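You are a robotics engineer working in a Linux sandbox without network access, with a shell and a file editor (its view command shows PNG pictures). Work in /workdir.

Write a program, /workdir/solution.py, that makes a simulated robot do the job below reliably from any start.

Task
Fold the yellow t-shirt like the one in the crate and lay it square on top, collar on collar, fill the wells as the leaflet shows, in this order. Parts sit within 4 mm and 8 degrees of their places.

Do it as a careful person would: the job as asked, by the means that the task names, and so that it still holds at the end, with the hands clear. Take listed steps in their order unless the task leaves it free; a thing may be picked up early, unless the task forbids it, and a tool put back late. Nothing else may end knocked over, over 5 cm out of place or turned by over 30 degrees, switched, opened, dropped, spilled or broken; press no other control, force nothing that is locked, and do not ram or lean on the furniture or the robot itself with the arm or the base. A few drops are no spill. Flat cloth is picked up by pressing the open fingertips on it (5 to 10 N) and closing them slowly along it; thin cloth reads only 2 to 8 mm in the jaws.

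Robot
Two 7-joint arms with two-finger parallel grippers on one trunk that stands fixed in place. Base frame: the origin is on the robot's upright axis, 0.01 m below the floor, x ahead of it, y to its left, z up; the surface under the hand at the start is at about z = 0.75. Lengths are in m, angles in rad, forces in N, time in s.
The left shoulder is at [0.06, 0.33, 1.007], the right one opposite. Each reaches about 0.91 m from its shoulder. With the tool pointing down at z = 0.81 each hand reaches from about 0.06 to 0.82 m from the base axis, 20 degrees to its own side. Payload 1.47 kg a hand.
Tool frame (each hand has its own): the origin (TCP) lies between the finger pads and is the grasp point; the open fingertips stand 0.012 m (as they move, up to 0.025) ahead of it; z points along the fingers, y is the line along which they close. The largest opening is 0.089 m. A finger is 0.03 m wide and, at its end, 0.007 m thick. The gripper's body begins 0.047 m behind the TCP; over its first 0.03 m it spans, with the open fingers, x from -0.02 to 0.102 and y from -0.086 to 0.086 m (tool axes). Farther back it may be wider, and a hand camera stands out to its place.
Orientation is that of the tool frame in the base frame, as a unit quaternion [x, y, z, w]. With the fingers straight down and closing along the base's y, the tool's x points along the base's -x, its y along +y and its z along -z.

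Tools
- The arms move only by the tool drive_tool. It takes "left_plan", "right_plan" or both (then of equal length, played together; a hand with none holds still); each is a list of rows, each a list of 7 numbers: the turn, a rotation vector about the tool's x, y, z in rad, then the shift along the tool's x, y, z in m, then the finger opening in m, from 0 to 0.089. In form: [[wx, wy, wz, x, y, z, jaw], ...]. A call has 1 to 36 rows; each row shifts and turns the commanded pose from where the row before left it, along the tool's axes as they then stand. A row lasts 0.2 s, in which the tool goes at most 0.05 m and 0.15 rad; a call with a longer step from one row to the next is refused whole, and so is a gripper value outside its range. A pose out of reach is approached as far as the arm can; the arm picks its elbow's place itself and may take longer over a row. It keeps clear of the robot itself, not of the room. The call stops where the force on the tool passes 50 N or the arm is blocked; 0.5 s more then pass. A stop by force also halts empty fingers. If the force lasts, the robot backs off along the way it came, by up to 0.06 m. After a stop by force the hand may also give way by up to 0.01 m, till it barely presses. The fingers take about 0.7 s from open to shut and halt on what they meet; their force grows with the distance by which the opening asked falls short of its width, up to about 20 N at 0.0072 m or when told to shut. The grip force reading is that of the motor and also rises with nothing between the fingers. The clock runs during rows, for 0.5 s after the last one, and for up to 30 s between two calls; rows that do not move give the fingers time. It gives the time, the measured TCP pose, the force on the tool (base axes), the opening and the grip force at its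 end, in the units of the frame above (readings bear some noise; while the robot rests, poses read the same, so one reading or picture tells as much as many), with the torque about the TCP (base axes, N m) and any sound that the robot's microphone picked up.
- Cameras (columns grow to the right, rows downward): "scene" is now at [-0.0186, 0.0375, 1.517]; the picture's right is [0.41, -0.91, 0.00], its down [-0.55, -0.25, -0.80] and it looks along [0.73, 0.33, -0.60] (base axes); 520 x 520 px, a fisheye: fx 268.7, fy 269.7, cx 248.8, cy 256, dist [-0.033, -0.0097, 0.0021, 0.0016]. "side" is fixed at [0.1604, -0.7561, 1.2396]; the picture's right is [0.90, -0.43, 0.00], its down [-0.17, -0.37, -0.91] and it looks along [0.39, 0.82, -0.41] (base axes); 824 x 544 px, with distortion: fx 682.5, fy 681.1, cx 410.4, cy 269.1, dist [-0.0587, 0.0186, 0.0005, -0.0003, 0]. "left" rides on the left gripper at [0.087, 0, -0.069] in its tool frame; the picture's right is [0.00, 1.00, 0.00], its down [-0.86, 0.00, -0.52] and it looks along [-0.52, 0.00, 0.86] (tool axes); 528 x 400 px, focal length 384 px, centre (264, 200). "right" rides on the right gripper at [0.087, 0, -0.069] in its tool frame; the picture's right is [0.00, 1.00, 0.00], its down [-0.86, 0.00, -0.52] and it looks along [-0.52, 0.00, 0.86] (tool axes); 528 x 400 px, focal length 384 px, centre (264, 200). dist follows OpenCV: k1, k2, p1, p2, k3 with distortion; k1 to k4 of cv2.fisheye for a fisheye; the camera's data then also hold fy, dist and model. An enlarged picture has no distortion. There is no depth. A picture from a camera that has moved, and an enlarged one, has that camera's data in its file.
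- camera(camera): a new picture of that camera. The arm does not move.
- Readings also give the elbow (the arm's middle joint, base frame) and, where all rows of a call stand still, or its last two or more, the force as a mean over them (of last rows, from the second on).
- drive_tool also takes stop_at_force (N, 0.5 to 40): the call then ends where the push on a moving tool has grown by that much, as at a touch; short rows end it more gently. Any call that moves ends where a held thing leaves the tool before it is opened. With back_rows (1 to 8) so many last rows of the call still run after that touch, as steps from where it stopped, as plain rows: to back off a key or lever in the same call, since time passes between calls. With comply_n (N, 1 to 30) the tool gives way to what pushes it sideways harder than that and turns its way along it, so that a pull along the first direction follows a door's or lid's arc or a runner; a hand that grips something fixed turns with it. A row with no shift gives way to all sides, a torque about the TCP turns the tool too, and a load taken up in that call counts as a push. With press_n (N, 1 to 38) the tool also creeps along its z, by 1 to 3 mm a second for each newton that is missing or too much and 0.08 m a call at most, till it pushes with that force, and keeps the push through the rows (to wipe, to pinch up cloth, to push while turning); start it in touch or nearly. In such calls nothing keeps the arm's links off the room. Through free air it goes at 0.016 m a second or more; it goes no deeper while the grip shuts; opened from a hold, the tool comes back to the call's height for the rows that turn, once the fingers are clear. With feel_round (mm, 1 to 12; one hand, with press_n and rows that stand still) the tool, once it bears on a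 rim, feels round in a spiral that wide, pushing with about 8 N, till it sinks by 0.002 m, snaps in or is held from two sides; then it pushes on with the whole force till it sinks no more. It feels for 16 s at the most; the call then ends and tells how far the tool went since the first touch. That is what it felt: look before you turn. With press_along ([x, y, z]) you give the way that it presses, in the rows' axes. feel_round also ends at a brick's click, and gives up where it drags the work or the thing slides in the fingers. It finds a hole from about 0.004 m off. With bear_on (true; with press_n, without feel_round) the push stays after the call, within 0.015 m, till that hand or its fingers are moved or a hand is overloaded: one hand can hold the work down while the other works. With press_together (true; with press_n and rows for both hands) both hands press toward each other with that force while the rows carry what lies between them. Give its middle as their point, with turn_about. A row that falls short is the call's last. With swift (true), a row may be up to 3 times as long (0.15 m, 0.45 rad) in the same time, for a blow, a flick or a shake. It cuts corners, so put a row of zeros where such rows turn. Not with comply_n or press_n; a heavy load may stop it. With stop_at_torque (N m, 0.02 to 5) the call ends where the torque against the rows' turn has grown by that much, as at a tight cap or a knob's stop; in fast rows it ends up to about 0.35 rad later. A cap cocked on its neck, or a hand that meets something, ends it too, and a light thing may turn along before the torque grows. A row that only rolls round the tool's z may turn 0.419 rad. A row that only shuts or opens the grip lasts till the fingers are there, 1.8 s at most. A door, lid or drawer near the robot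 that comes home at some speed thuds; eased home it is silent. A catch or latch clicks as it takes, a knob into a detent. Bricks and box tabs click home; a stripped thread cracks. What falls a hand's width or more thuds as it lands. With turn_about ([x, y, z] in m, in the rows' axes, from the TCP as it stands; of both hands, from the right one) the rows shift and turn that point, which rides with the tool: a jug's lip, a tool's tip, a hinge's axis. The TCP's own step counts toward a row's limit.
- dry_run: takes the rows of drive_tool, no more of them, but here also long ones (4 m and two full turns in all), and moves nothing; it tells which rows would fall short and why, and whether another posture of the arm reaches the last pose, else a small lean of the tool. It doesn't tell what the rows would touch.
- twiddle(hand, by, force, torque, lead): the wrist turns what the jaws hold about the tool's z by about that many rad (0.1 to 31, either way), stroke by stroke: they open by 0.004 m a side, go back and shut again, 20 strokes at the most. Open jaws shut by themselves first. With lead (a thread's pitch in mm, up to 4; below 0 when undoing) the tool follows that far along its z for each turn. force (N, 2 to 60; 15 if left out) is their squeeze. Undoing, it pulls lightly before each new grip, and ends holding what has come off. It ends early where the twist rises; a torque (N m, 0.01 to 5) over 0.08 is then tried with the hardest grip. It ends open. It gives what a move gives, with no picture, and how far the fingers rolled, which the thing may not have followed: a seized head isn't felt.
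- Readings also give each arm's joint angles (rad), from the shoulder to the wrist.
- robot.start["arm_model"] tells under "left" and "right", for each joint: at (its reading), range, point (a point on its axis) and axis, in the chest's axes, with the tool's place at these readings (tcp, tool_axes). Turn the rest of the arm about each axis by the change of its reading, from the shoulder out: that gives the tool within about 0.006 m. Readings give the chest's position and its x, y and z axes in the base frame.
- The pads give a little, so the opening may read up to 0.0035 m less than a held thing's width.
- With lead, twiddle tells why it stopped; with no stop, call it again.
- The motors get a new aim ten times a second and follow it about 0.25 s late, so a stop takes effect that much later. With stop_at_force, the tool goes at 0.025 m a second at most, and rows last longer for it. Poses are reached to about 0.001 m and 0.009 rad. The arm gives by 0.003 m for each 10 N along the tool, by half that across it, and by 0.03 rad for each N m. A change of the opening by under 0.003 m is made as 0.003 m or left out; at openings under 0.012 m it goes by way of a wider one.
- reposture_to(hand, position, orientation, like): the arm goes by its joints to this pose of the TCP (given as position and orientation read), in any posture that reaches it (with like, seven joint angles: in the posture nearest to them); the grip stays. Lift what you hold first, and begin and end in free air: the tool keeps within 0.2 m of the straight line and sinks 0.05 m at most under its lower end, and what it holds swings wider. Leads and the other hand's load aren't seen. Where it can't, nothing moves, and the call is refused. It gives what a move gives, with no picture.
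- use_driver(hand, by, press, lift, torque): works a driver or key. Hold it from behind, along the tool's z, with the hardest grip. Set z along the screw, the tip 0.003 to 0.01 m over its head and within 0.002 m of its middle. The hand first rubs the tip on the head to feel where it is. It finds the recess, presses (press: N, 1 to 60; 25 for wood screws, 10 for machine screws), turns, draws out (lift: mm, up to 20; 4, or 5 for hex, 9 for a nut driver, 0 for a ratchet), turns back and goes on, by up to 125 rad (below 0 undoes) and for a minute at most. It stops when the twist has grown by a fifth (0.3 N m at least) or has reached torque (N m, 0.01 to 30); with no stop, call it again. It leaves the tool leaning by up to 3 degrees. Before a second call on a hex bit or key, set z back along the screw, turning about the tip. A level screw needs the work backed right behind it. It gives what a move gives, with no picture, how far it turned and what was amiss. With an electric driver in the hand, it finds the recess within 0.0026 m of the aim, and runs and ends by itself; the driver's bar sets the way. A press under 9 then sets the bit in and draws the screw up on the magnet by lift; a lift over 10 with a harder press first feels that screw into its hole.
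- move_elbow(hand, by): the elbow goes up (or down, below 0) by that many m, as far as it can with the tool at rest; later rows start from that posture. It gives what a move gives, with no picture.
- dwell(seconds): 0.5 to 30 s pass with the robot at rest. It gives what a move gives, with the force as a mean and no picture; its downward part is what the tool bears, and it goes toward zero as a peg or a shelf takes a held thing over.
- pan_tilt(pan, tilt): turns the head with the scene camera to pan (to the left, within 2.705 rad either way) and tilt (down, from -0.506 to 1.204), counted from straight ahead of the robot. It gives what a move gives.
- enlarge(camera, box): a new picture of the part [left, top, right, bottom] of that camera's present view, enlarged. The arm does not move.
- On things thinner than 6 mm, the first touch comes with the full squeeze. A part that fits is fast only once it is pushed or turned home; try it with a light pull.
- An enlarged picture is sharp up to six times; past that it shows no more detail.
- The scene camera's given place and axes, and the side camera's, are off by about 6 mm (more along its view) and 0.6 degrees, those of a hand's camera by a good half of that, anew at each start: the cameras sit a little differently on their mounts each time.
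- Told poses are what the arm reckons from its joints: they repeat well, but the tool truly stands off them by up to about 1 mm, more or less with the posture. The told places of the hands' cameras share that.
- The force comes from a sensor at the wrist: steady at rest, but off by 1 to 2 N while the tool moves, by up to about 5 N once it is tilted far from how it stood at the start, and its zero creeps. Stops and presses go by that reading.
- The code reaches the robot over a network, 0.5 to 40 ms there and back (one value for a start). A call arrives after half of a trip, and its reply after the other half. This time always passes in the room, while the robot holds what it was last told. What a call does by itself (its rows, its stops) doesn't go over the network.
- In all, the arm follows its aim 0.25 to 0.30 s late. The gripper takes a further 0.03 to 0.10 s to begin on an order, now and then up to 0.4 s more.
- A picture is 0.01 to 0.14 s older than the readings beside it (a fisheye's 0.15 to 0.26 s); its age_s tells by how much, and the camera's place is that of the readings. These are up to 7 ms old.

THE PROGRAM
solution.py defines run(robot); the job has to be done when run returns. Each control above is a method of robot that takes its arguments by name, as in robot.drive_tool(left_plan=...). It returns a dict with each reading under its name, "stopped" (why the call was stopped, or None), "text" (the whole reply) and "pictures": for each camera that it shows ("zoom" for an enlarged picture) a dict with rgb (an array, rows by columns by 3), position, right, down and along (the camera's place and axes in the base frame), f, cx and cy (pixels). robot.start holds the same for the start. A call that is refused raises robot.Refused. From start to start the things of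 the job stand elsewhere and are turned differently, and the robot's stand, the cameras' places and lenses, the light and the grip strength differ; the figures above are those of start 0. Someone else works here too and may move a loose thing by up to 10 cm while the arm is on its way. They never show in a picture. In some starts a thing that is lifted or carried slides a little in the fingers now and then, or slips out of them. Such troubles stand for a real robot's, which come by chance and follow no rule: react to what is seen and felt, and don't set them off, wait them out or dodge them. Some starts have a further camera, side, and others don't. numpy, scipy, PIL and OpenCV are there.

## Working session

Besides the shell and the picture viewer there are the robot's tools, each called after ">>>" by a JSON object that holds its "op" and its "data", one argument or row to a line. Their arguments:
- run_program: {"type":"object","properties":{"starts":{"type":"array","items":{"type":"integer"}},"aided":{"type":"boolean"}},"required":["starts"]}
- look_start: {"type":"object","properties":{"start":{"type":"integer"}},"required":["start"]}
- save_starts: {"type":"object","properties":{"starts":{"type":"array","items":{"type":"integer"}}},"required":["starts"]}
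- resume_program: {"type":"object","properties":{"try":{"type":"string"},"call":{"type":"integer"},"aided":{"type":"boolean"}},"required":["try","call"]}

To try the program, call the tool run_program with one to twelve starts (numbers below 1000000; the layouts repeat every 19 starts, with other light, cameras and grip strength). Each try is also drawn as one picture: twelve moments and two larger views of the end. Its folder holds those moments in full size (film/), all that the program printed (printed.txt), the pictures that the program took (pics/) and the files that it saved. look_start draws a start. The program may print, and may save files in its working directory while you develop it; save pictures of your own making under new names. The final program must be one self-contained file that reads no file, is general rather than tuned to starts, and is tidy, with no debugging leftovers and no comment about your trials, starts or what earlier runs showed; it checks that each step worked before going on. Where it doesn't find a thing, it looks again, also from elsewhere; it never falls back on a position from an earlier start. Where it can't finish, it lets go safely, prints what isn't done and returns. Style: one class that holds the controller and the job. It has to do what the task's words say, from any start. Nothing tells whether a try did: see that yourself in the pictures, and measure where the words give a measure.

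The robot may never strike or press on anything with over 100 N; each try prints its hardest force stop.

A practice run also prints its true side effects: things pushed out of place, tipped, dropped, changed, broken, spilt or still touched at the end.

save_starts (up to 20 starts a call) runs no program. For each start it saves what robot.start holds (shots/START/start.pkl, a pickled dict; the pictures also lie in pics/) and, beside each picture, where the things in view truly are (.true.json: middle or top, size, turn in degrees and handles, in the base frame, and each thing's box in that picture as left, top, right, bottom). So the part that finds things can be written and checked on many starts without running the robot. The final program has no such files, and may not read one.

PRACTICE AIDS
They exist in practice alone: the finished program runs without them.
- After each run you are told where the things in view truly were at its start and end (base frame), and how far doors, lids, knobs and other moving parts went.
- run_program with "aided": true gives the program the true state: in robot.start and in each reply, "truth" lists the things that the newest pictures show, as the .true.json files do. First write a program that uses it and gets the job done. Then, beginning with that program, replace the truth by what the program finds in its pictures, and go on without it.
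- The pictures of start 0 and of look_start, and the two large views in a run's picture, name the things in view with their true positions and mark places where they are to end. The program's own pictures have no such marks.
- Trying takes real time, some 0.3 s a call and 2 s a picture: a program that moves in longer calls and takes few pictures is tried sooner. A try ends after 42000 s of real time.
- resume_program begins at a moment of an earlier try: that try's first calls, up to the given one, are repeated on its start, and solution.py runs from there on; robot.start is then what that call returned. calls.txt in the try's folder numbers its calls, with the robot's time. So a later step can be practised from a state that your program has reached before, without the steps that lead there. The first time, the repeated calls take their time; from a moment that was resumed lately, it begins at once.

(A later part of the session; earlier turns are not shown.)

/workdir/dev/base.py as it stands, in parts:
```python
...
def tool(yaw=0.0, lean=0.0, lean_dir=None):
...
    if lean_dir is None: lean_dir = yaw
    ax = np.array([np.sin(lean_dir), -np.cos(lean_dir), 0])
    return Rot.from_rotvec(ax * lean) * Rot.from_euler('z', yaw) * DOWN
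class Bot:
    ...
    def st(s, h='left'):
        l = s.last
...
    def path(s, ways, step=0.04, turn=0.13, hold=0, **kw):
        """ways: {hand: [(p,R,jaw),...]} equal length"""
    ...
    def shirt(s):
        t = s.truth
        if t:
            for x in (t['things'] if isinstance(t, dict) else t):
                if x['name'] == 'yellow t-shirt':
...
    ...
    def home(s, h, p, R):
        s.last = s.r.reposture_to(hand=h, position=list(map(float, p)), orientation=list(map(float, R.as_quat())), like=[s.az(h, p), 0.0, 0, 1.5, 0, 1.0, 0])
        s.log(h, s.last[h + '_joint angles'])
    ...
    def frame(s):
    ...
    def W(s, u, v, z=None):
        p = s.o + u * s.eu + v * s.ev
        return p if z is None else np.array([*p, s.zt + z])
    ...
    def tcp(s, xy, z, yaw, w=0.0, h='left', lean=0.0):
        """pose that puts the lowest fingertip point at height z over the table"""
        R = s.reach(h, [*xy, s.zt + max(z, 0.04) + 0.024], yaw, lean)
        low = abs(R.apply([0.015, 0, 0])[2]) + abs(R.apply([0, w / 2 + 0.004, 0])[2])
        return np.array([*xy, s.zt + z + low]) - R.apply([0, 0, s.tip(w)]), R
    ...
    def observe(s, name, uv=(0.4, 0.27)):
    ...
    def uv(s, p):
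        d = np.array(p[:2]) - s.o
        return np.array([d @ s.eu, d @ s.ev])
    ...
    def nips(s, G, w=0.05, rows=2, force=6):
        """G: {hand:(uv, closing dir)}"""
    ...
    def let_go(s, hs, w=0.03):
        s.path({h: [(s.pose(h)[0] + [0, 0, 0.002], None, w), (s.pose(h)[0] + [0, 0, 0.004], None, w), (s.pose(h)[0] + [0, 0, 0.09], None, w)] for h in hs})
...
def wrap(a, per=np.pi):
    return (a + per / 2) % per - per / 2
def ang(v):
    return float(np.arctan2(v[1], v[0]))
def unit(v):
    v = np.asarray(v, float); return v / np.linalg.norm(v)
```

```bash
cd /workdir; cat dev/cam.py dev/base.py dev/e5.py dev/tail.py dev/show.py
```

```text
import json, glob, pickle
import numpy as np, cv2
def load(path):
    d = json.load(open(path[:-4] + '.json'))
    d = {k: (np.array(v) if isinstance(v, list) else v) for k, v in d.items()}
    d['rgb'] = cv2.imread(path)[:, :, ::-1].copy()
    return d
def project(pic, P):
    d = np.asarray(P, float) - pic['position']
    x, y, z = d @ pic['right'], d @ pic['down'], d @ pic['along']
    if pic.get('model') == 'fisheye':
        r = np.hypot(x, y) + 1e-12; t = np.arctan2(r, z); k = pic['dist']
        s = t * (1 + k[0] * t**2 + k[1] * t**4 + k[2] * t**6 + k[3] * t**8) / r
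        u, v = x * s, y * s
    else:
        z = np.maximum(z, 1e-6); u, v = x / z, y / z
        if pic.get('model') == 'radial':
            k = pic['dist']; r2 = np.minimum(u * u + v * v, 1); s = 1 + k[0] * r2 + k[1] * r2**2
            u, v = u * s, v * s
    return np.stack([pic['f'] * u + pic['cx'], pic.get('fy', pic['f']) * v + pic['cy']], -1)
def ortho(pic, z, x0, x1, y0, y1, res):
    xs = np.arange(x1, x0, -res); ys = np.arange(y1, y0, -res)
    X, Y = np.meshgrid(xs, ys, indexing='ij')
    uv = project(pic, np.stack([X, Y, np.zeros_like(X) + z], -1)).astype(np.float32) - 0.5
    return cv2.remap(pic['rgb'], uv[..., 0], uv[..., 1], cv2.INTER_LINEAR), np.stack([X, Y], -1)
def yellow(rgb):
    h = cv2.cvtColor(cv2.GaussianBlur(rgb, (0, 0), 0.8), cv2.COLOR_RGB2HSV)
    m = ((h[..., 0] >= 16) & (h[..., 0] <= 33) & (h[..., 1] > 118) & (h[..., 2] > 40)).astype(np.uint8)
    m = cv2.morphologyEx(m, cv2.MORPH_OPEN, np.ones((3, 3)))
    cs, _ = cv2.findContours(m, cv2.RETR_EXTERNAL, cv2.CHAIN_APPROX_NONE)
    m = np.zeros_like(m); cv2.drawContours(m, [max(cs, key=cv2.contourArea)], -1, 1, -1)
    return m
def fingers(pic):
    m = np.ones(pic['rgb'].shape[:2], np.float32)
    for s in (1, -1):
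        P = np.array([[-300, 400], [-300, 340], [-222, 245], [-150, 245], [-122, 330], [-135, 400]]) * [s, 1] + [264, 0]
        cv2.fillPoly(m, [P.astype(np.int32)], 0)
    return m
def relief(pics, XY, zt, zs=np.arange(-0.012, 0.09, 0.003), sig=2.0):
    G = []
    for p in pics:
        g = np.log(p['rgb'][..., :2].astype(np.float32).sum(-1) + 20)
        g = cv2.GaussianBlur(g, (0, 0), 0.6) - cv2.GaussianBlur(g, (0, 0), 2.0)
        g = g / np.sqrt(cv2.GaussianBlur(g * g, (0, 0), 2.0) + 0.004**2)
        G.append(np.dstack([g, fingers(p)]))
    C = []
    for z in zs:
        P = np.dstack([XY, np.full(XY.shape[:2], zt + z)])
        s = s2 = n = 0
        for p, g in zip(pics, G):
            uv = project(p, P).astype(np.float32) - 0.5
            w = cv2.remap(g, uv[..., 0], uv[..., 1], cv2.INTER_CUBIC)
            ok = (w[..., 1] > 0.99).astype(np.float32); v = w[..., 0] * ok
            s = s + v; s2 = s2 + v * v; n = n + ok
        C.append(cv2.GaussianBlur(s * s - s2, (0, 0), sig) / (cv2.GaussianBlur(s2 * np.maximum(n - 1, 0), (0, 0), sig) + 0.05))
    C = np.array(C); k = np.clip(C.argmax(0), 1, len(zs) - 2)
    a, b, c = (np.take_along_axis(C, (k + i)[None], 0)[0] for i in (-1, 0, 1))
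    h = zs[k] + (zs[1] - zs[0]) * np.clip(0.5 * (a - c) / np.minimum(a - 2 * b + c, -1e-6), -1, 1)
    return cv2.medianBlur(h.astype(np.float32), 5), b
import time, json
import numpy as np, cv2
from scipy.spatial.transform import Rotation as Rot
DOWN = Rot.from_quat([1, 0, 0, 0])
SH={'left':np.array([0.06,0.33,1.007]),'right':np.array([0.06,-0.33,1.007])}
def tool(yaw=0.0, lean=0.0, lean_dir=None):
    """yaw: heading of +x tool; lean: fingers lean toward lean_dir."""
    if lean_dir is None: lean_dir = yaw
    ax = np.array([np.sin(lean_dir), -np.cos(lean_dir), 0])
    return Rot.from_rotvec(ax * lean) * Rot.from_euler('z', yaw) * DOWN
class Bot:
    def __init__(s, robot):
        s.r = robot; s.last = robot.start; s.t0 = time.time()
        s.jaw = {h: (0.089 if s.last[h + '_grip_width'] > 0.085 else 0.0 if s.last[h + '_grip_force'] > 5 else s.last[h + '_grip_width']) for h in ('left', 'right')}
    def pose(s, h):
        return np.array(s.last[h + '_position']), Rot.from_quat(s.last[h + '_orientation'])
    def log(s, *a):
        print('[%.0f|%.1f]' % (time.time() - s.t0, s.last['time']), *a, flush=True)
    def st(s, h='left'):
        l = s.last
        s.log(h, l[h + '_position'], 'F', l[h + '_wrist_force'], 'w', l[h + '_grip_width'], l[h + '_grip_force'])
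    def path(s, ways, step=0.04, turn=0.13, hold=0, **kw):
        """ways: {hand: [(p,R,jaw),...]} equal length"""
        cur = {h: s.pose(h) for h in ways}; rows = {h: [] for h in ways}
        n = len(next(iter(ways.values())))
        steps = step if isinstance(step, (list, tuple)) else [step] * n
        for i in range(n):
            tg = {}; k = 1
            for h in ways:
                p, R, j = (list(ways[h][i]) + [None, None])[:3]
                p = cur[h][0] if p is None else np.array(p, float); R = cur[h][1] if R is None else R
                j = s.jaw[h] if j is None else j
                tg[h] = p, R, j
                k = max(k, int(np.ceil(np.linalg.norm(p - cur[h][0]) / steps[i] - 1e-9)), int(np.ceil((cur[h][1].inv() * R).magnitude() / turn)))
            for h in ways:
                p0, R0 = cur[h]; p, R, j = tg[h]; w = (R0.inv() * R).as_rotvec() / k
                for m in range(k):
                    Rm = R0 * Rot.from_rotvec(w * m)
                    rows[h].append([*map(float, w), *map(float, Rm.inv().apply((p - p0) / k)), float(s.jaw[h] + (j - s.jaw[h]) * (m + 1) / k)])
                cur[h] = p, R; s.jaw[h] = j
        for h in ways:
            rows[h] += [[0] * 6 + [s.jaw[h]]] * hold
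            for r in rows[h]: r[6] = min(0.089, max(0.0, r[6]))
        N = len(rows[h])
        for a in range(0, N, 36):
            s.last = s.r.drive_tool(**{h + '_plan': rows[h][a:a + 36] for h in ways}, **kw)
            if s.last['stopped']:
                s.log('STOP', s.last['stopped'][:90]) if 'asked' not in s.last['stopped'] else 0; break
        return s.last
    def go(s, h, p=None, R=None, j=None, **kw):
        return s.path({h: [(p, R, j)]}, **kw)
    def pic(s, c):
        r = s.r.camera(camera=c)
        s.truth = r.get('truth')
        return r['pictures'][c]
    def shirt(s):
        t = s.truth
        if t:
            for x in (t['things'] if isinstance(t, dict) else t):
                if x['name'] == 'yellow t-shirt':
                    s.log({k: v for k, v in x.items() if k not in ('name', 'box', 'corners')}); return x
    def pinch(s, h, xy, R, zt, opening=0.04, press=7, z0=0.04):
        s.path({h: [([*xy, zt + 0.12], R, opening), ([*xy, zt + z0], R, opening)]})
        s.go(h, [*xy, zt], stop_at_force=4, step=0.005); s.st(h)
        n = 8
        s.last = s.r.drive_tool(**{h + '_plan': [[0] * 6 + [opening]] * 2 + [[0] * 6 + [opening * (1 - (i + 1) / n)] for i in range(n)] + [[0] * 7]}, press_n=press)
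        s.jaw[h] = 0; s.st(h)

    def az(s, h, p):
        return float(np.arctan2(p[1] - SH[h][1], p[0] - SH[h][0]))
    def home(s, h, p, R):
        s.last = s.r.reposture_to(hand=h, position=list(map(float, p)), orientation=list(map(float, R.as_quat())), like=[s.az(h, p), 0.0, 0, 1.5, 0, 1.0, 0])
        s.log(h, s.last[h + '_joint angles'])
    def wrist_d(s, h, p, R):
        z = R.apply([0, 0, 1]); v = np.array(p) - 0.247 * z - SH[h]
        a = v @ z
        return float(np.hypot(a, np.linalg.norm(v - a * z) - 0.076))
    def reach(s, h, p, yaw, lean=0.0):
        while lean < 1.6 and s.wrist_d(h, p, tool(yaw, lean, s.az(h, p))) > 0.62: lean += 0.03
        return tool(yaw, lean, s.az(h, p))
    def top(s, h, xy, z=1.3, yaw=0.0):
        R = tool(yaw, 0.543)
        s.go(h, np.array([*xy, z]) - R.apply([0.087, 0, -0.069]), R, 0.089)
        return s.pic(h)
    def things(s):
        return {x['name']: x for x in s.truth}
    def frame(s):
        import sys, os
        sys.path.insert(0, '/workdir/dev')
        from truth import truth
        s.start = int(os.getcwd().split('start')[-1].split('_')[0])
        T = truth(s.start % 19 or 19)
        s.pic('scene')
        c = T['gift crate']; s.a = np.radians(c['yaw'] + 90)
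        s.zt = [x for x in s.r.start['truth'] + s.truth if x['name'] in ('coffee tin', 'honey jar', 'soap carton')][0]['foot_top_z'][0]
        s.ev = np.array([np.cos(s.a), np.sin(s.a)]); s.eu = np.array([-np.sin(s.a), np.cos(s.a)])
        s.o = np.array(c['centre'][:2]) + 0.185 * s.eu - 0.29 * s.ev
        x = [x for x in s.r.start['truth'] + s.truth if x['name'] in ('coffee tin', 'nut tin', 'soap carton')][0]
        s.o += np.array(x['centre'][:2]) - T[x['name']]['centre'][:2]
    def W(s, u, v, z=None):
        p = s.o + u * s.eu + v * s.ev
        return p if z is None else np.array([*p, s.zt + z])
    def tip(s, w):
        return 0.012 + np.sqrt(0.055**2 - (w / 2 - 0.009)**2) - 0.042
    def tcp(s, xy, z, yaw, w=0.0, h='left', lean=0.0):
        """pose that puts the lowest fingertip point at height z over the table"""
        R = s.reach(h, [*xy, s.zt + max(z, 0.04) + 0.024], yaw, lean)
        low = abs(R.apply([0.015, 0, 0])[2]) + abs(R.apply([0, w / 2 + 0.004, 0])[2])
        return np.array([*xy, s.zt + z + low]) - R.apply([0, 0, s.tip(w)]), R
    def nip(s, xy, yaw, w=0.05, h='left', z0=0.02, extra=0.001, lift=0.02):
        s.path({h: [(*s.tcp(xy, 0.10, yaw, w, h), w), s.tcp(xy, z0, yaw, w, h)]})
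        s.go(h, s.tcp(xy, -0.003, yaw, w, h)[0], stop_at_force=4, step=0.005); s.st(h)
        p, R = s.pose(h); f = s.last[h + '_wrist_force'][2]
        p = p - [0, 0, extra + max(0, 4 - f) * 0.0003]
        ways = [(p, R, w)] + [(p + [0, 0, s.tip(x) - s.tip(w)], R, x) for x in np.linspace(w, 0, 6)[1:]]
        s.path({h: ways}); s.st(h)
        return s.last[h + '_grip_width']
    def views(s, xy, name, n=3):
        out = []
        for du, dv, z in [(0, 0, 0.62), (0.07, 0, 0.56), (-0.07, 0, 0.56), (0, 0.07, 0.52)][:n]:
            c = np.array([*(np.array(xy) + du * s.eu + (dv - 0.06) * s.ev), s.zt + z])
            lean = 0.543
            while s.wrist_d('left', c - tool(s.a, lean).apply([0.087, 0, -0.069]), tool(s.a, lean)) > 0.62:
                c[:2] -= 0.01 * s.ev; lean += 0.01 / z
            R = tool(s.a, lean)
            s.go('left', c - R.apply([0.087, 0, -0.069]), R, 0.089)
            out.append(s.pic('left'))
        t = s.shirt()
        import pickle
        pickle.dump(dict(pics=out, truth=t, zt=s.zt, o=s.o, a=s.a), open(name + '.pkl', 'wb'))
        s.pics = out
        return out[0], t
    def outline(s, pic):
        im, XY = ortho(pic, s.zt + 0.005, 0.3, 1.0, s.o[1] + 0.01, s.o[1] + 0.85, 0.002)
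        m = yellow(im)
        return XY[m > 0]
    def observe(s, name, uv=(0.4, 0.27)):
        pic, t = s.views(s.W(*uv), name, 4)
        U, V = np.meshgrid(np.arange(0.82, 0.0, -0.002), np.arange(0.6, -0.02, -0.002))
        XY = s.o + U[..., None] * s.eu + V[..., None] * s.ev
        h, q = relief(s.pics, XY, s.zt)
        def at(z):
            uv = project(pic, np.dstack([XY, s.zt + z])).astype(np.float32) - 0.5
            return cv2.remap(pic['rgb'], uv[..., 0], uv[..., 1], cv2.INTER_LINEAR)
        m = yellow(at(0 * h + 0.004))
        ring = (cv2.dilate(m, np.ones((61, 61))) > cv2.dilate(m, np.ones((15, 15)))) & (q > 0.4) & (V > 0.03)
        A = np.stack([U, V, 1 + 0 * U], -1); ok = ring & (abs(h) < 0.011)
        for _ in range(3):
            pl = A @ np.linalg.lstsq(A[ok], h[ok], rcond=None)[0]; ok = ring & (abs(h - pl) < 0.003)
        m = m & yellow(at(np.where(m, h, pl)))
        s.UV = np.dstack([U, V]); s.h = h - pl; s.m = m
        s.P = s.UV[m > 0]
        return t
    def uv(s, p):
        d = np.array(p[:2]) - s.o
        return np.array([d @ s.eu, d @ s.ev])
    def height(s, uv, r=0.02):
        return float(np.percentile(s.h[np.linalg.norm(s.UV - uv, axis=-1) < r], 80))
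    def yaw_close(s, d):
        """yaw that closes the fingers along bench direction d"""
        return s.a + wrap(ang([d[1], d[0]]) + np.pi / 2)
    def drag(s, g, d, pts, w=0.05, step=0.04):
        yaw = s.yaw_close(d)
        s.log('drag', np.round(g, 3), np.round(pts, 3).tolist())
        ok = s.nip(s.W(*g), yaw, w, z0=0.012 + 0.3 * s.height(g)) > 0.0008
        if ok:
            s.path({'left': [s.tcp(s.W(*p[:2]), p[2], yaw + (p[3] if len(p) > 3 else 0)) for p in pts]}, step=step); s.st()
        p, R = s.pose('left')
        s.path({'left': [(p, R, 0.03), (p + [0, 0, 0.1], R, 0.04)]})
        return ok
    def grip_pose(s, h, xy, yaw, w=0.05):
        """lean only about the closing axis; deviate in yaw if need be"""
        best = None
        for dy in np.arange(-1.6, 1.61, 0.1):
            y = s.az(h, xy) + wrap(yaw + dy - s.az(h, xy))
            for lean in np.arange(0, 1.01, 0.05):
                R = tool(y, lean); p = np.array([*xy, s.zt + 0.015 * np.sin(lean)]) - R.apply([0, 0, s.tip(w)])
                if max(s.wrist_d(h, p, R), s.wrist_d(h, p + [0, 0, 0.06], R)) < 0.632:
                    c = abs(dy) + 1.5 * lean
                    if best is None or c < best[0]: best = c, p, R, y, lean
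                    break
        return best and best[1:]
    def nips(s, G, w=0.05, rows=2, force=6):
        """G: {hand:(uv, closing dir)}"""
        P = {h: s.grip_pose(h, s.W(*g), s.yaw_close(d), w) for h, (g, d) in G.items()}
        s.log('nips', {h: (np.round(G[h][0], 3), P[h] and np.round(P[h][2:], 2)) for h in G})
        if not all(P.values()): return False
        up = lambda z: np.array([0, 0, z])
        hs = {h: s.height(G[h][0]) if hasattr(s, 'h') else 0.03 for h in G}
        s.path({h: [(P[h][0] + up(0.07), P[h][1], w), (P[h][0] + up(0.008 + 0.3 * hs[h]),)] for h in G})
        for h in G:
            s.go(h, P[h][0] - up(0.004), stop_at_force=3, step=0.005)
        Q = {h: s.pose(h)[0] - up(max(0, force - s.last[h + '_wrist_force'][2]) * 0.0003) for h in G}
        for h in G: s.st(h)
        s.path({h: [(Q[h], None, w)] + [(Q[h] + up(s.tip(x) - s.tip(w)), None, x) for x in np.linspace(w, 0, rows + 1)[1:]] for h in G})
        for h in G: s.st(h)
        s.yaws = {**getattr(s, 'yaws', {}), **{h: P[h][2] for h in G}}
        return all(s.last[h + '_grip_width'] > 0.0008 for h in G)
    def let_go(s, hs, w=0.03):
        s.path({h: [(s.pose(h)[0] + [0, 0, 0.002], None, w), (s.pose(h)[0] + [0, 0, 0.004], None, w), (s.pose(h)[0] + [0, 0, 0.09], None, w)] for h in hs})
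    def corner(s, e, inset=0.018):
        e = s.P[np.argmin(np.linalg.norm(s.P - e, axis=1))]
        d = unit(e - s.P[np.linalg.norm(s.P - e, axis=1) < 0.05].mean(0))
        return e - d * inset, d
    def park(s):
        s.go('right', [0.45, -0.3, 1.05], tool(0.3, 0.3))
def wrap(a, per=np.pi):
    return (a + per / 2) % per - per / 2
def ang(v):
    return float(np.arctan2(v[1], v[0]))
def unit(v):
    v = np.asarray(v, float); return v / np.linalg.norm(v)
def cast(b, gr, gl, span, L, var):
    u0 = 0.40 - span / 2; turn = np.arctan2(*(gl - gr)[::-1])
    def both(v, z, lean=0.6):
        return {h: b.tcp(b.W(u, v), z, b.yaws[h] + turn, h=h, lean=lean) for h, u in (('right', u0), ('left', u0 + span))}
    def run(pts, **kw):
        P = [both(*p) for p in pts]
        b.path({h: [p[h] for p in P] for h in ('left', 'right')}, **kw); b.st('left'); b.st('right')
    b.path({h: [(b.pose(h)[0] + [0, 0, 0.06],), both(0.12, L + 0.08)[h], both(-0.15, L + 0.06)[h]] for h in ('left', 'right')}, step=0.049)
    b.st('left'); b.st('right'); b.pic('scene'); b.shirt()
    pts = [[(-0.02, L + 0.06), (0.11, L + 0.03), (0.20, L - 0.07), (0.16, L - 0.2), (0.03, 0.02)],
           [(-0.02, L + 0.08), (0.11, L + 0.08), (0.20, L + 0.0), (0.16, L - 0.13), (0.03, 0.02)],
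           [(-0.02, L + 0.05), (0.10, L + 0.0), (0.20, L - 0.09), (0.20, L - 0.22), (0.03, 0.02)]][var]
    run(pts, step=0.149, turn=0.44, swift=True)
    b.let_go(['left', 'right']); b.park()
def run(robot):
    b = Bot(robot); b.frame(); b.truth = robot.start['truth']; t = b.shirt()
    k = [5, 13, 24, 8, 43, 51, 62, 70, 81, 27, 100, 108].index(b.start)
    m = np.array(t['centre'][:2]); c = np.array(t['own_corners'][3][:2])
    a = ang(c - m) - np.arctan2(145, -10)
    Q = np.array([[np.cos(a), -np.sin(a)], [np.sin(a), np.cos(a)]])
    b.home('right', [0.4, -0.35, 1.1], tool(0, 0.3))
    b.home('left', [0.5, 0.35, 1.15], tool(0, 0.54))
    b.last = robot.pan_tilt(pan=0.7, tilt=0.8)
    g = m + Q @ [-0.012, 0.135]; yaw = wrap(a)
    var = k % 3; along = (k // 3) % 2; rows = 1 + k // 6
    b.nips({'left': (b.uv(g), [np.cos(a - b.a), -np.sin(a - b.a)])}, 0.06, rows)
    b.path({'left': [b.tcp(g, 0.1, yaw), b.tcp(b.W(0.74, 0.25), 0.58, 0), b.tcp(b.W(0.45, 0.2), 0.29, 0), b.tcp(b.W(0.2, 0.15), 0.04, 0), b.tcp(b.W(0.12, 0.15), 0.015, 0)]}, step=0.1, turn=0.3, swift=True); b.st()
    b.let_go(['left'])
    for i in range(4):
        t = b.observe('s%d' % (i + 1))
        if i == 3: break
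        C = [b.uv(c) for c in t['own_corners']]
        if i == 0:
            r = b.P[np.argmin(b.P[:, 0])]; l = b.P[np.argmax(np.linalg.norm(b.P - r, axis=1))]; span = np.linalg.norm(r - l) - 0.03; L = 0.36
        elif i == 1:
            r, l = C[3], C[2]; span = 0.49; L = 0.37
        else:
            r, l = sorted(C[:2], key=lambda c: c[0]); span = 0.33; L = 0.46
        G = {'right': b.corner(r), 'left': b.corner(l)}
        if not along: G = {h: (g, [d[1], -d[0]]) for h, (g, d) in G.items()}
        if b.nips(G, 0.05, rows):
            cast(b, G['right'][0], G['left'][0], span, L, var)
        else:
            b.let_go(['left', 'right']); b.park()
_run = run
def run(robot):
    import sys, traceback
    out = sys.stdout
    sys.stdout = open('log.txt', 'w')
    try:
        _run(robot)
    except Exception:
        traceback.print_exc(file=sys.stdout); traceback.print_exc(file=out, limit=-2)
    finally:
        sys.stdout.close(); sys.stdout = out
import sys,os;sys.path.insert(0,'/workdir/dev')
from cam import *;from mont import mont
def view(f,res=0.002,marks=True,v0=-0.03,v1=0.47,k=0):
    if not os.path.exists(f): return np.zeros((10,10,3),np.uint8)
    d=pickle.load(open(f,'rb'));o=d['o']+0.4*np.array([-np.sin(d['a']),0])
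    x1,y1=o[0]+v1,o[1]+0.8
    im,_=ortho(d['pics'][k],d['zt']+0.005,o[0]+v0,x1,o[1]+0.02,y1,res);im=im[:,:,::-1].copy()
    t=d.get('truth')
    if t and marks:
        for p,n in zip(t['own_corners']+[t['neck']],['H0','H1','S0','S1','N']):
            q=(int((y1-p[1])/res),int((x1-p[0])/res))
            cv2.circle(im,q,3,(255,0,0),-1);cv2.putText(im,'%s:%d'%(n,(p[2]-d['zt'])*1000),(q[0]+3,q[1]),0,0.35,(255,0,0),1)
        cv2.putText(im,'%.2f'%t['lies_open'],(im.shape[1]-40,14),0,0.5,(255,255,255),1)
    return im
if __name__=='__main__':
    run=sys.argv[1];starts=sys.argv[2].split(',');names=sys.argv[3].split(',');cols=int(sys.argv[4]);res=float(sys.argv[5]);v1=float(sys.argv[6]) if len(sys.argv)>6 else 0.47
    mont([view(f'/workdir/runs/{run}_start{s}/{n}.pkl',res,v1=v1) for s in starts for n in names],cols,'/workdir/tmp/a.png',1,[f'{s} {n}' for s in starts for n in names])
```

View /workdir/start0/pics/000_scene.png

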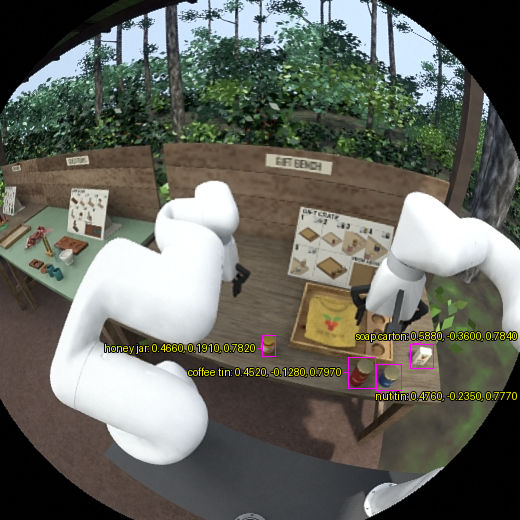

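```bash
cd /workdir; python dev/show.py 007 5,13,24,8,43,51 s1 2 0.0012 0.47; cat shots/0/pics/*scene*.true.json | head -60; ls shots/0 shots/0/pics
```

```text
{"time_s": 0.0, "things": [{"name": "yellow t-shirt", "centre": [0.575, 0.616, 0.776], "corners": [[0.681, 0.673, 0.752], [0.532, 0.76, 0.757], [0.459, 0.559, 0.755], [0.608, 0.486, 0.779]], "top_z": 0.83, "own_corners": [[0.525, 0.583, 0.755], [0.542, 0.634, 0.751], [0.591, 0.585, 0.751], [0.545, 0.759, 0.757]], "lies_open": 0.21, "neck": [0.606, 0.661, 0.751]}, {"name": "coffee tin", "centre": [0.452, -0.128, 0.797], "size": [0.052, 0.052, 0.095], "yaw": -78.0, "tilt": 0, "foot_top_z": [0.749, 0.844], "box": [348, 357, 375, 388]}, {"name": "honey jar", "centre": [0.466, 0.191, 0.782], "size": [0.044, 0.044, 0.065], "yaw": 127.0, "tilt": 0, "foot_top_z": [0.749, 0.814], "box": [262, 335, 275, 356]}, {"name": "nut tin", "centre": [0.476, -0.235, 0.777], "size": [0.056, 0.056, 0.056], "yaw": -69.0, "tilt": 0, "foot_top_z": [0.749, 0.805], "box": [376, 364, 401, 390]}, {"name": "soap carton", "centre": [0.588, -0.36, 0.784], "size": [0.05, 0.028, 0.07], "yaw": -87.0, "tilt": 0, "foot_top_z": [0.749, 0.819], "box": [410, 344, 433, 368]}]}shots/0:
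pics
start.pkl

shots/0/pics:
000_left.json
000_left.png
000_left.true.json
000_right.json
000_right.png
000_right.true.json
000_scene.json
000_scene.png
000_scene.true.json
000_side.json
000_side.png
000_side.true.json
```

View /workdir/tmp/a.png

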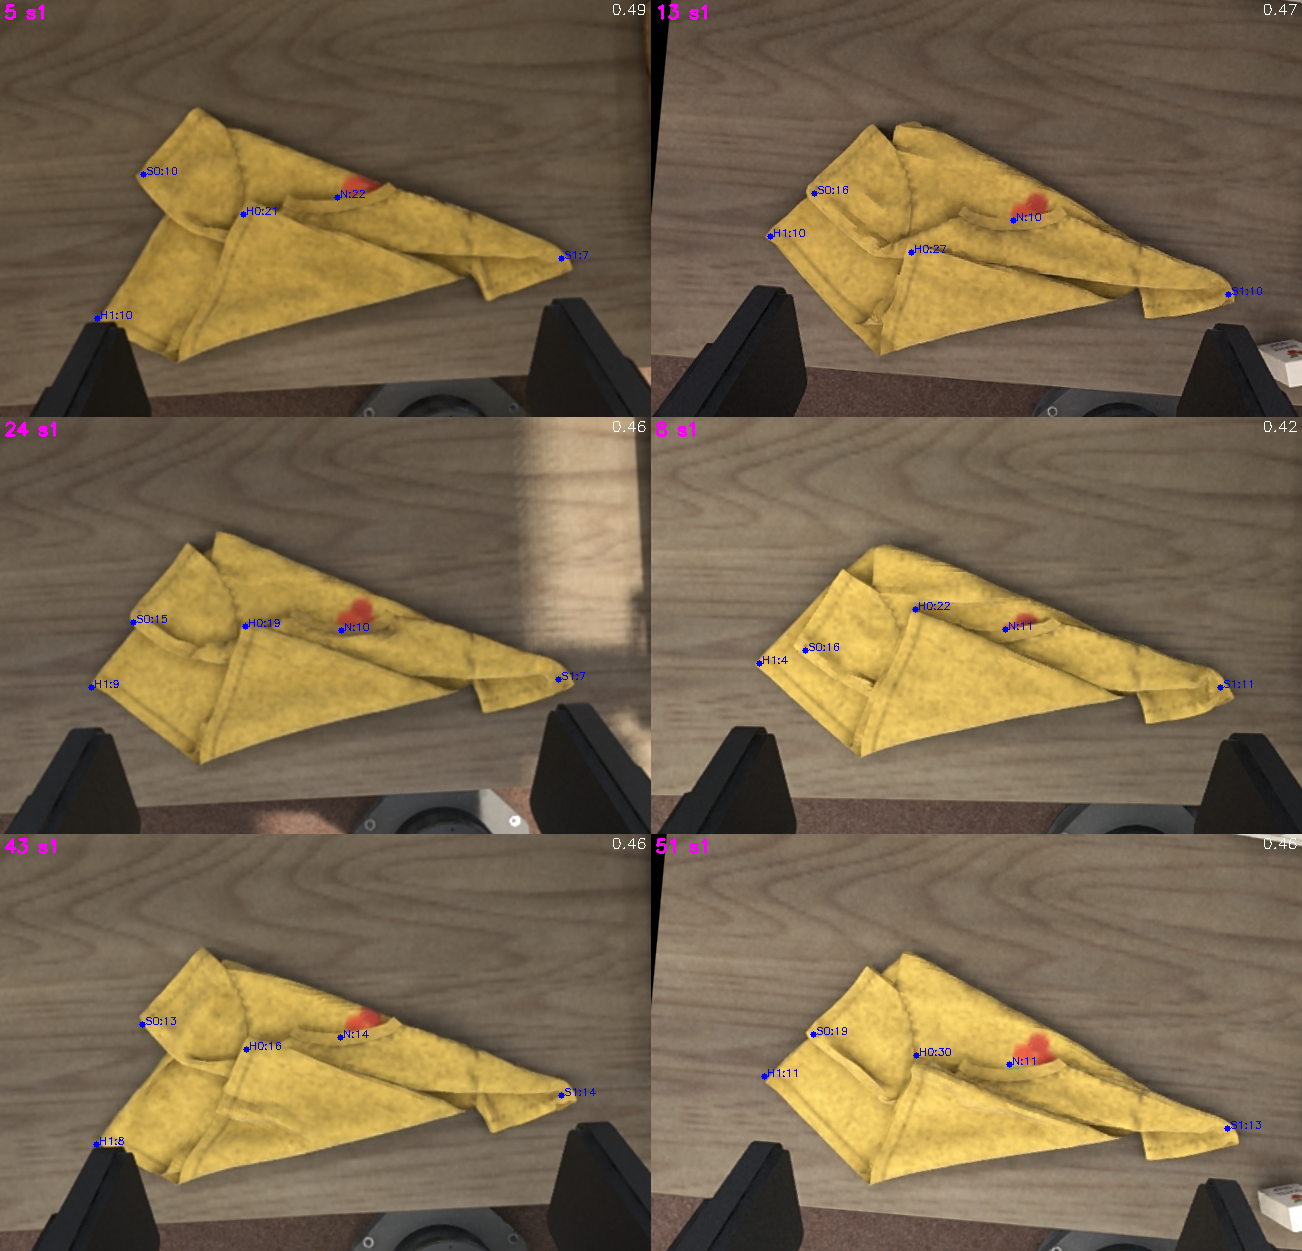

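```bash
cd /workdir; cat > dev/e6.py <<'EOF'
TPL = np.array([[-0.175, 0], [0.175, 0], [0.265, 0.37], [-0.265, 0.37], [0, 0.41]])
def rot(a): return np.array([[np.cos(a), -np.sin(a)], [np.sin(a), np.cos(a)]])
def rigid(A, B):
    a, b = A - A.mean(0), B - B.mean(0)
    Q = rot(np.arctan2((a[:, 0] * b[:, 1] - a[:, 1] * b[:, 0]).sum(), (a * b).sum()))
    return lambda p: (np.array(p) - A.mean(0)) @ Q.T + B.mean(0)
def keys(b, t):
    return np.array([b.uv(c) for c in t['own_corners'] + [t['neck']]])
def arc(b, p, q, k=0.85, end=0.012, h='left', step=0.049):
    d = np.linalg.norm(q - p) / 2; y = b.yaws[h]
    pts = [(p + (q - p) * f, end + d * k * z) for f, z in [(0.04, 0.25), (0.18, 0.65), (0.5, 1), (0.82, 0.65), (1, 0)]]
    b.path({h: [b.tcp(b.W(*x), z, y, h=h) for x, z in pts]}, step=step); b.st(h)
    b.let_go([h])
def first(b, robot, uc, var):
    b.truth = robot.start['truth']; t = b.shirt()
    m = np.array(t['centre'][:2]); c = np.array(t['own_corners'][3][:2])
    a = ang(c - m) - np.arctan2(145, -10)
    b.home('right', [0.4, -0.35, 1.1], tool(0, 0.3))
    b.home('left', [0.5, 0.35, 1.15], tool(0, 0.54))
    b.last = robot.pan_tilt(pan=0.6, tilt=0.8)
    g = m + rot(a) @ [-0.012, 0.135]; yaw = wrap(a)
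    b.nips({'left': (b.uv(g), [np.cos(a - b.a), -np.sin(a - b.a)])}, 0.06, 1)
    e = np.array([uc - 0.26, 0.41]); d = unit([0.44, -0.37]); y = b.a + (0.7 if var == 0 else 0.35)
    b.path({'left': [b.tcp(g, 0.1, yaw), b.tcp(b.W(*(e + 0.56 * d)), 0.58, y), b.tcp(b.W(*(e + 0.32 * d)), 0.29, y), b.tcp(b.W(*(e + 0.08 * d)), 0.04, y), b.tcp(b.W(*e), 0.012, y)]}, step=0.1, turn=0.3, swift=True); b.st()
    b.let_go(['left'])
def run(robot):
    b = Bot(robot); b.frame()
    k = [5, 8, 12, 13, 15, 16, 18, 24, 27, 31, 34, 35].index(b.start)
    first(b, robot, 0.42, k // 6)
    t = b.observe('s1'); C = keys(b, t)
    for n, i in enumerate([0, 2]):
        ids = [1, 3] if n == 0 or t['lies_open'] < 0.6 else [0, 1, 3]
        f = rigid(TPL[ids], C[ids]); q = f(TPL[i]); p = C[i]
        out = unit(q - p); bis = unit(f(TPL[i] + [[-1, -1], 0, [1, 0.3]][i]) - q); bis = bis - 2 * (bis @ out) * out
        g, d, w = [(p - 0.008 * bis, bis, 0.05), (p - 0.022 * bis, bis, 0.035), (p - 0.025 * bis, [bis[1], -bis[0]], 0.035)][k % 3]
        if b.nips({'left': (g, d)}, w, 1, force=5):
            arc(b, g, q)
        else:
            b.let_go(['left'])
        t = b.observe('s%d' % (n + 2)); C = keys(b, t)
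EOF
cat dev/cam.py dev/base.py dev/e6.py dev/tail.py > solution.py
```

```text
(no output)
```

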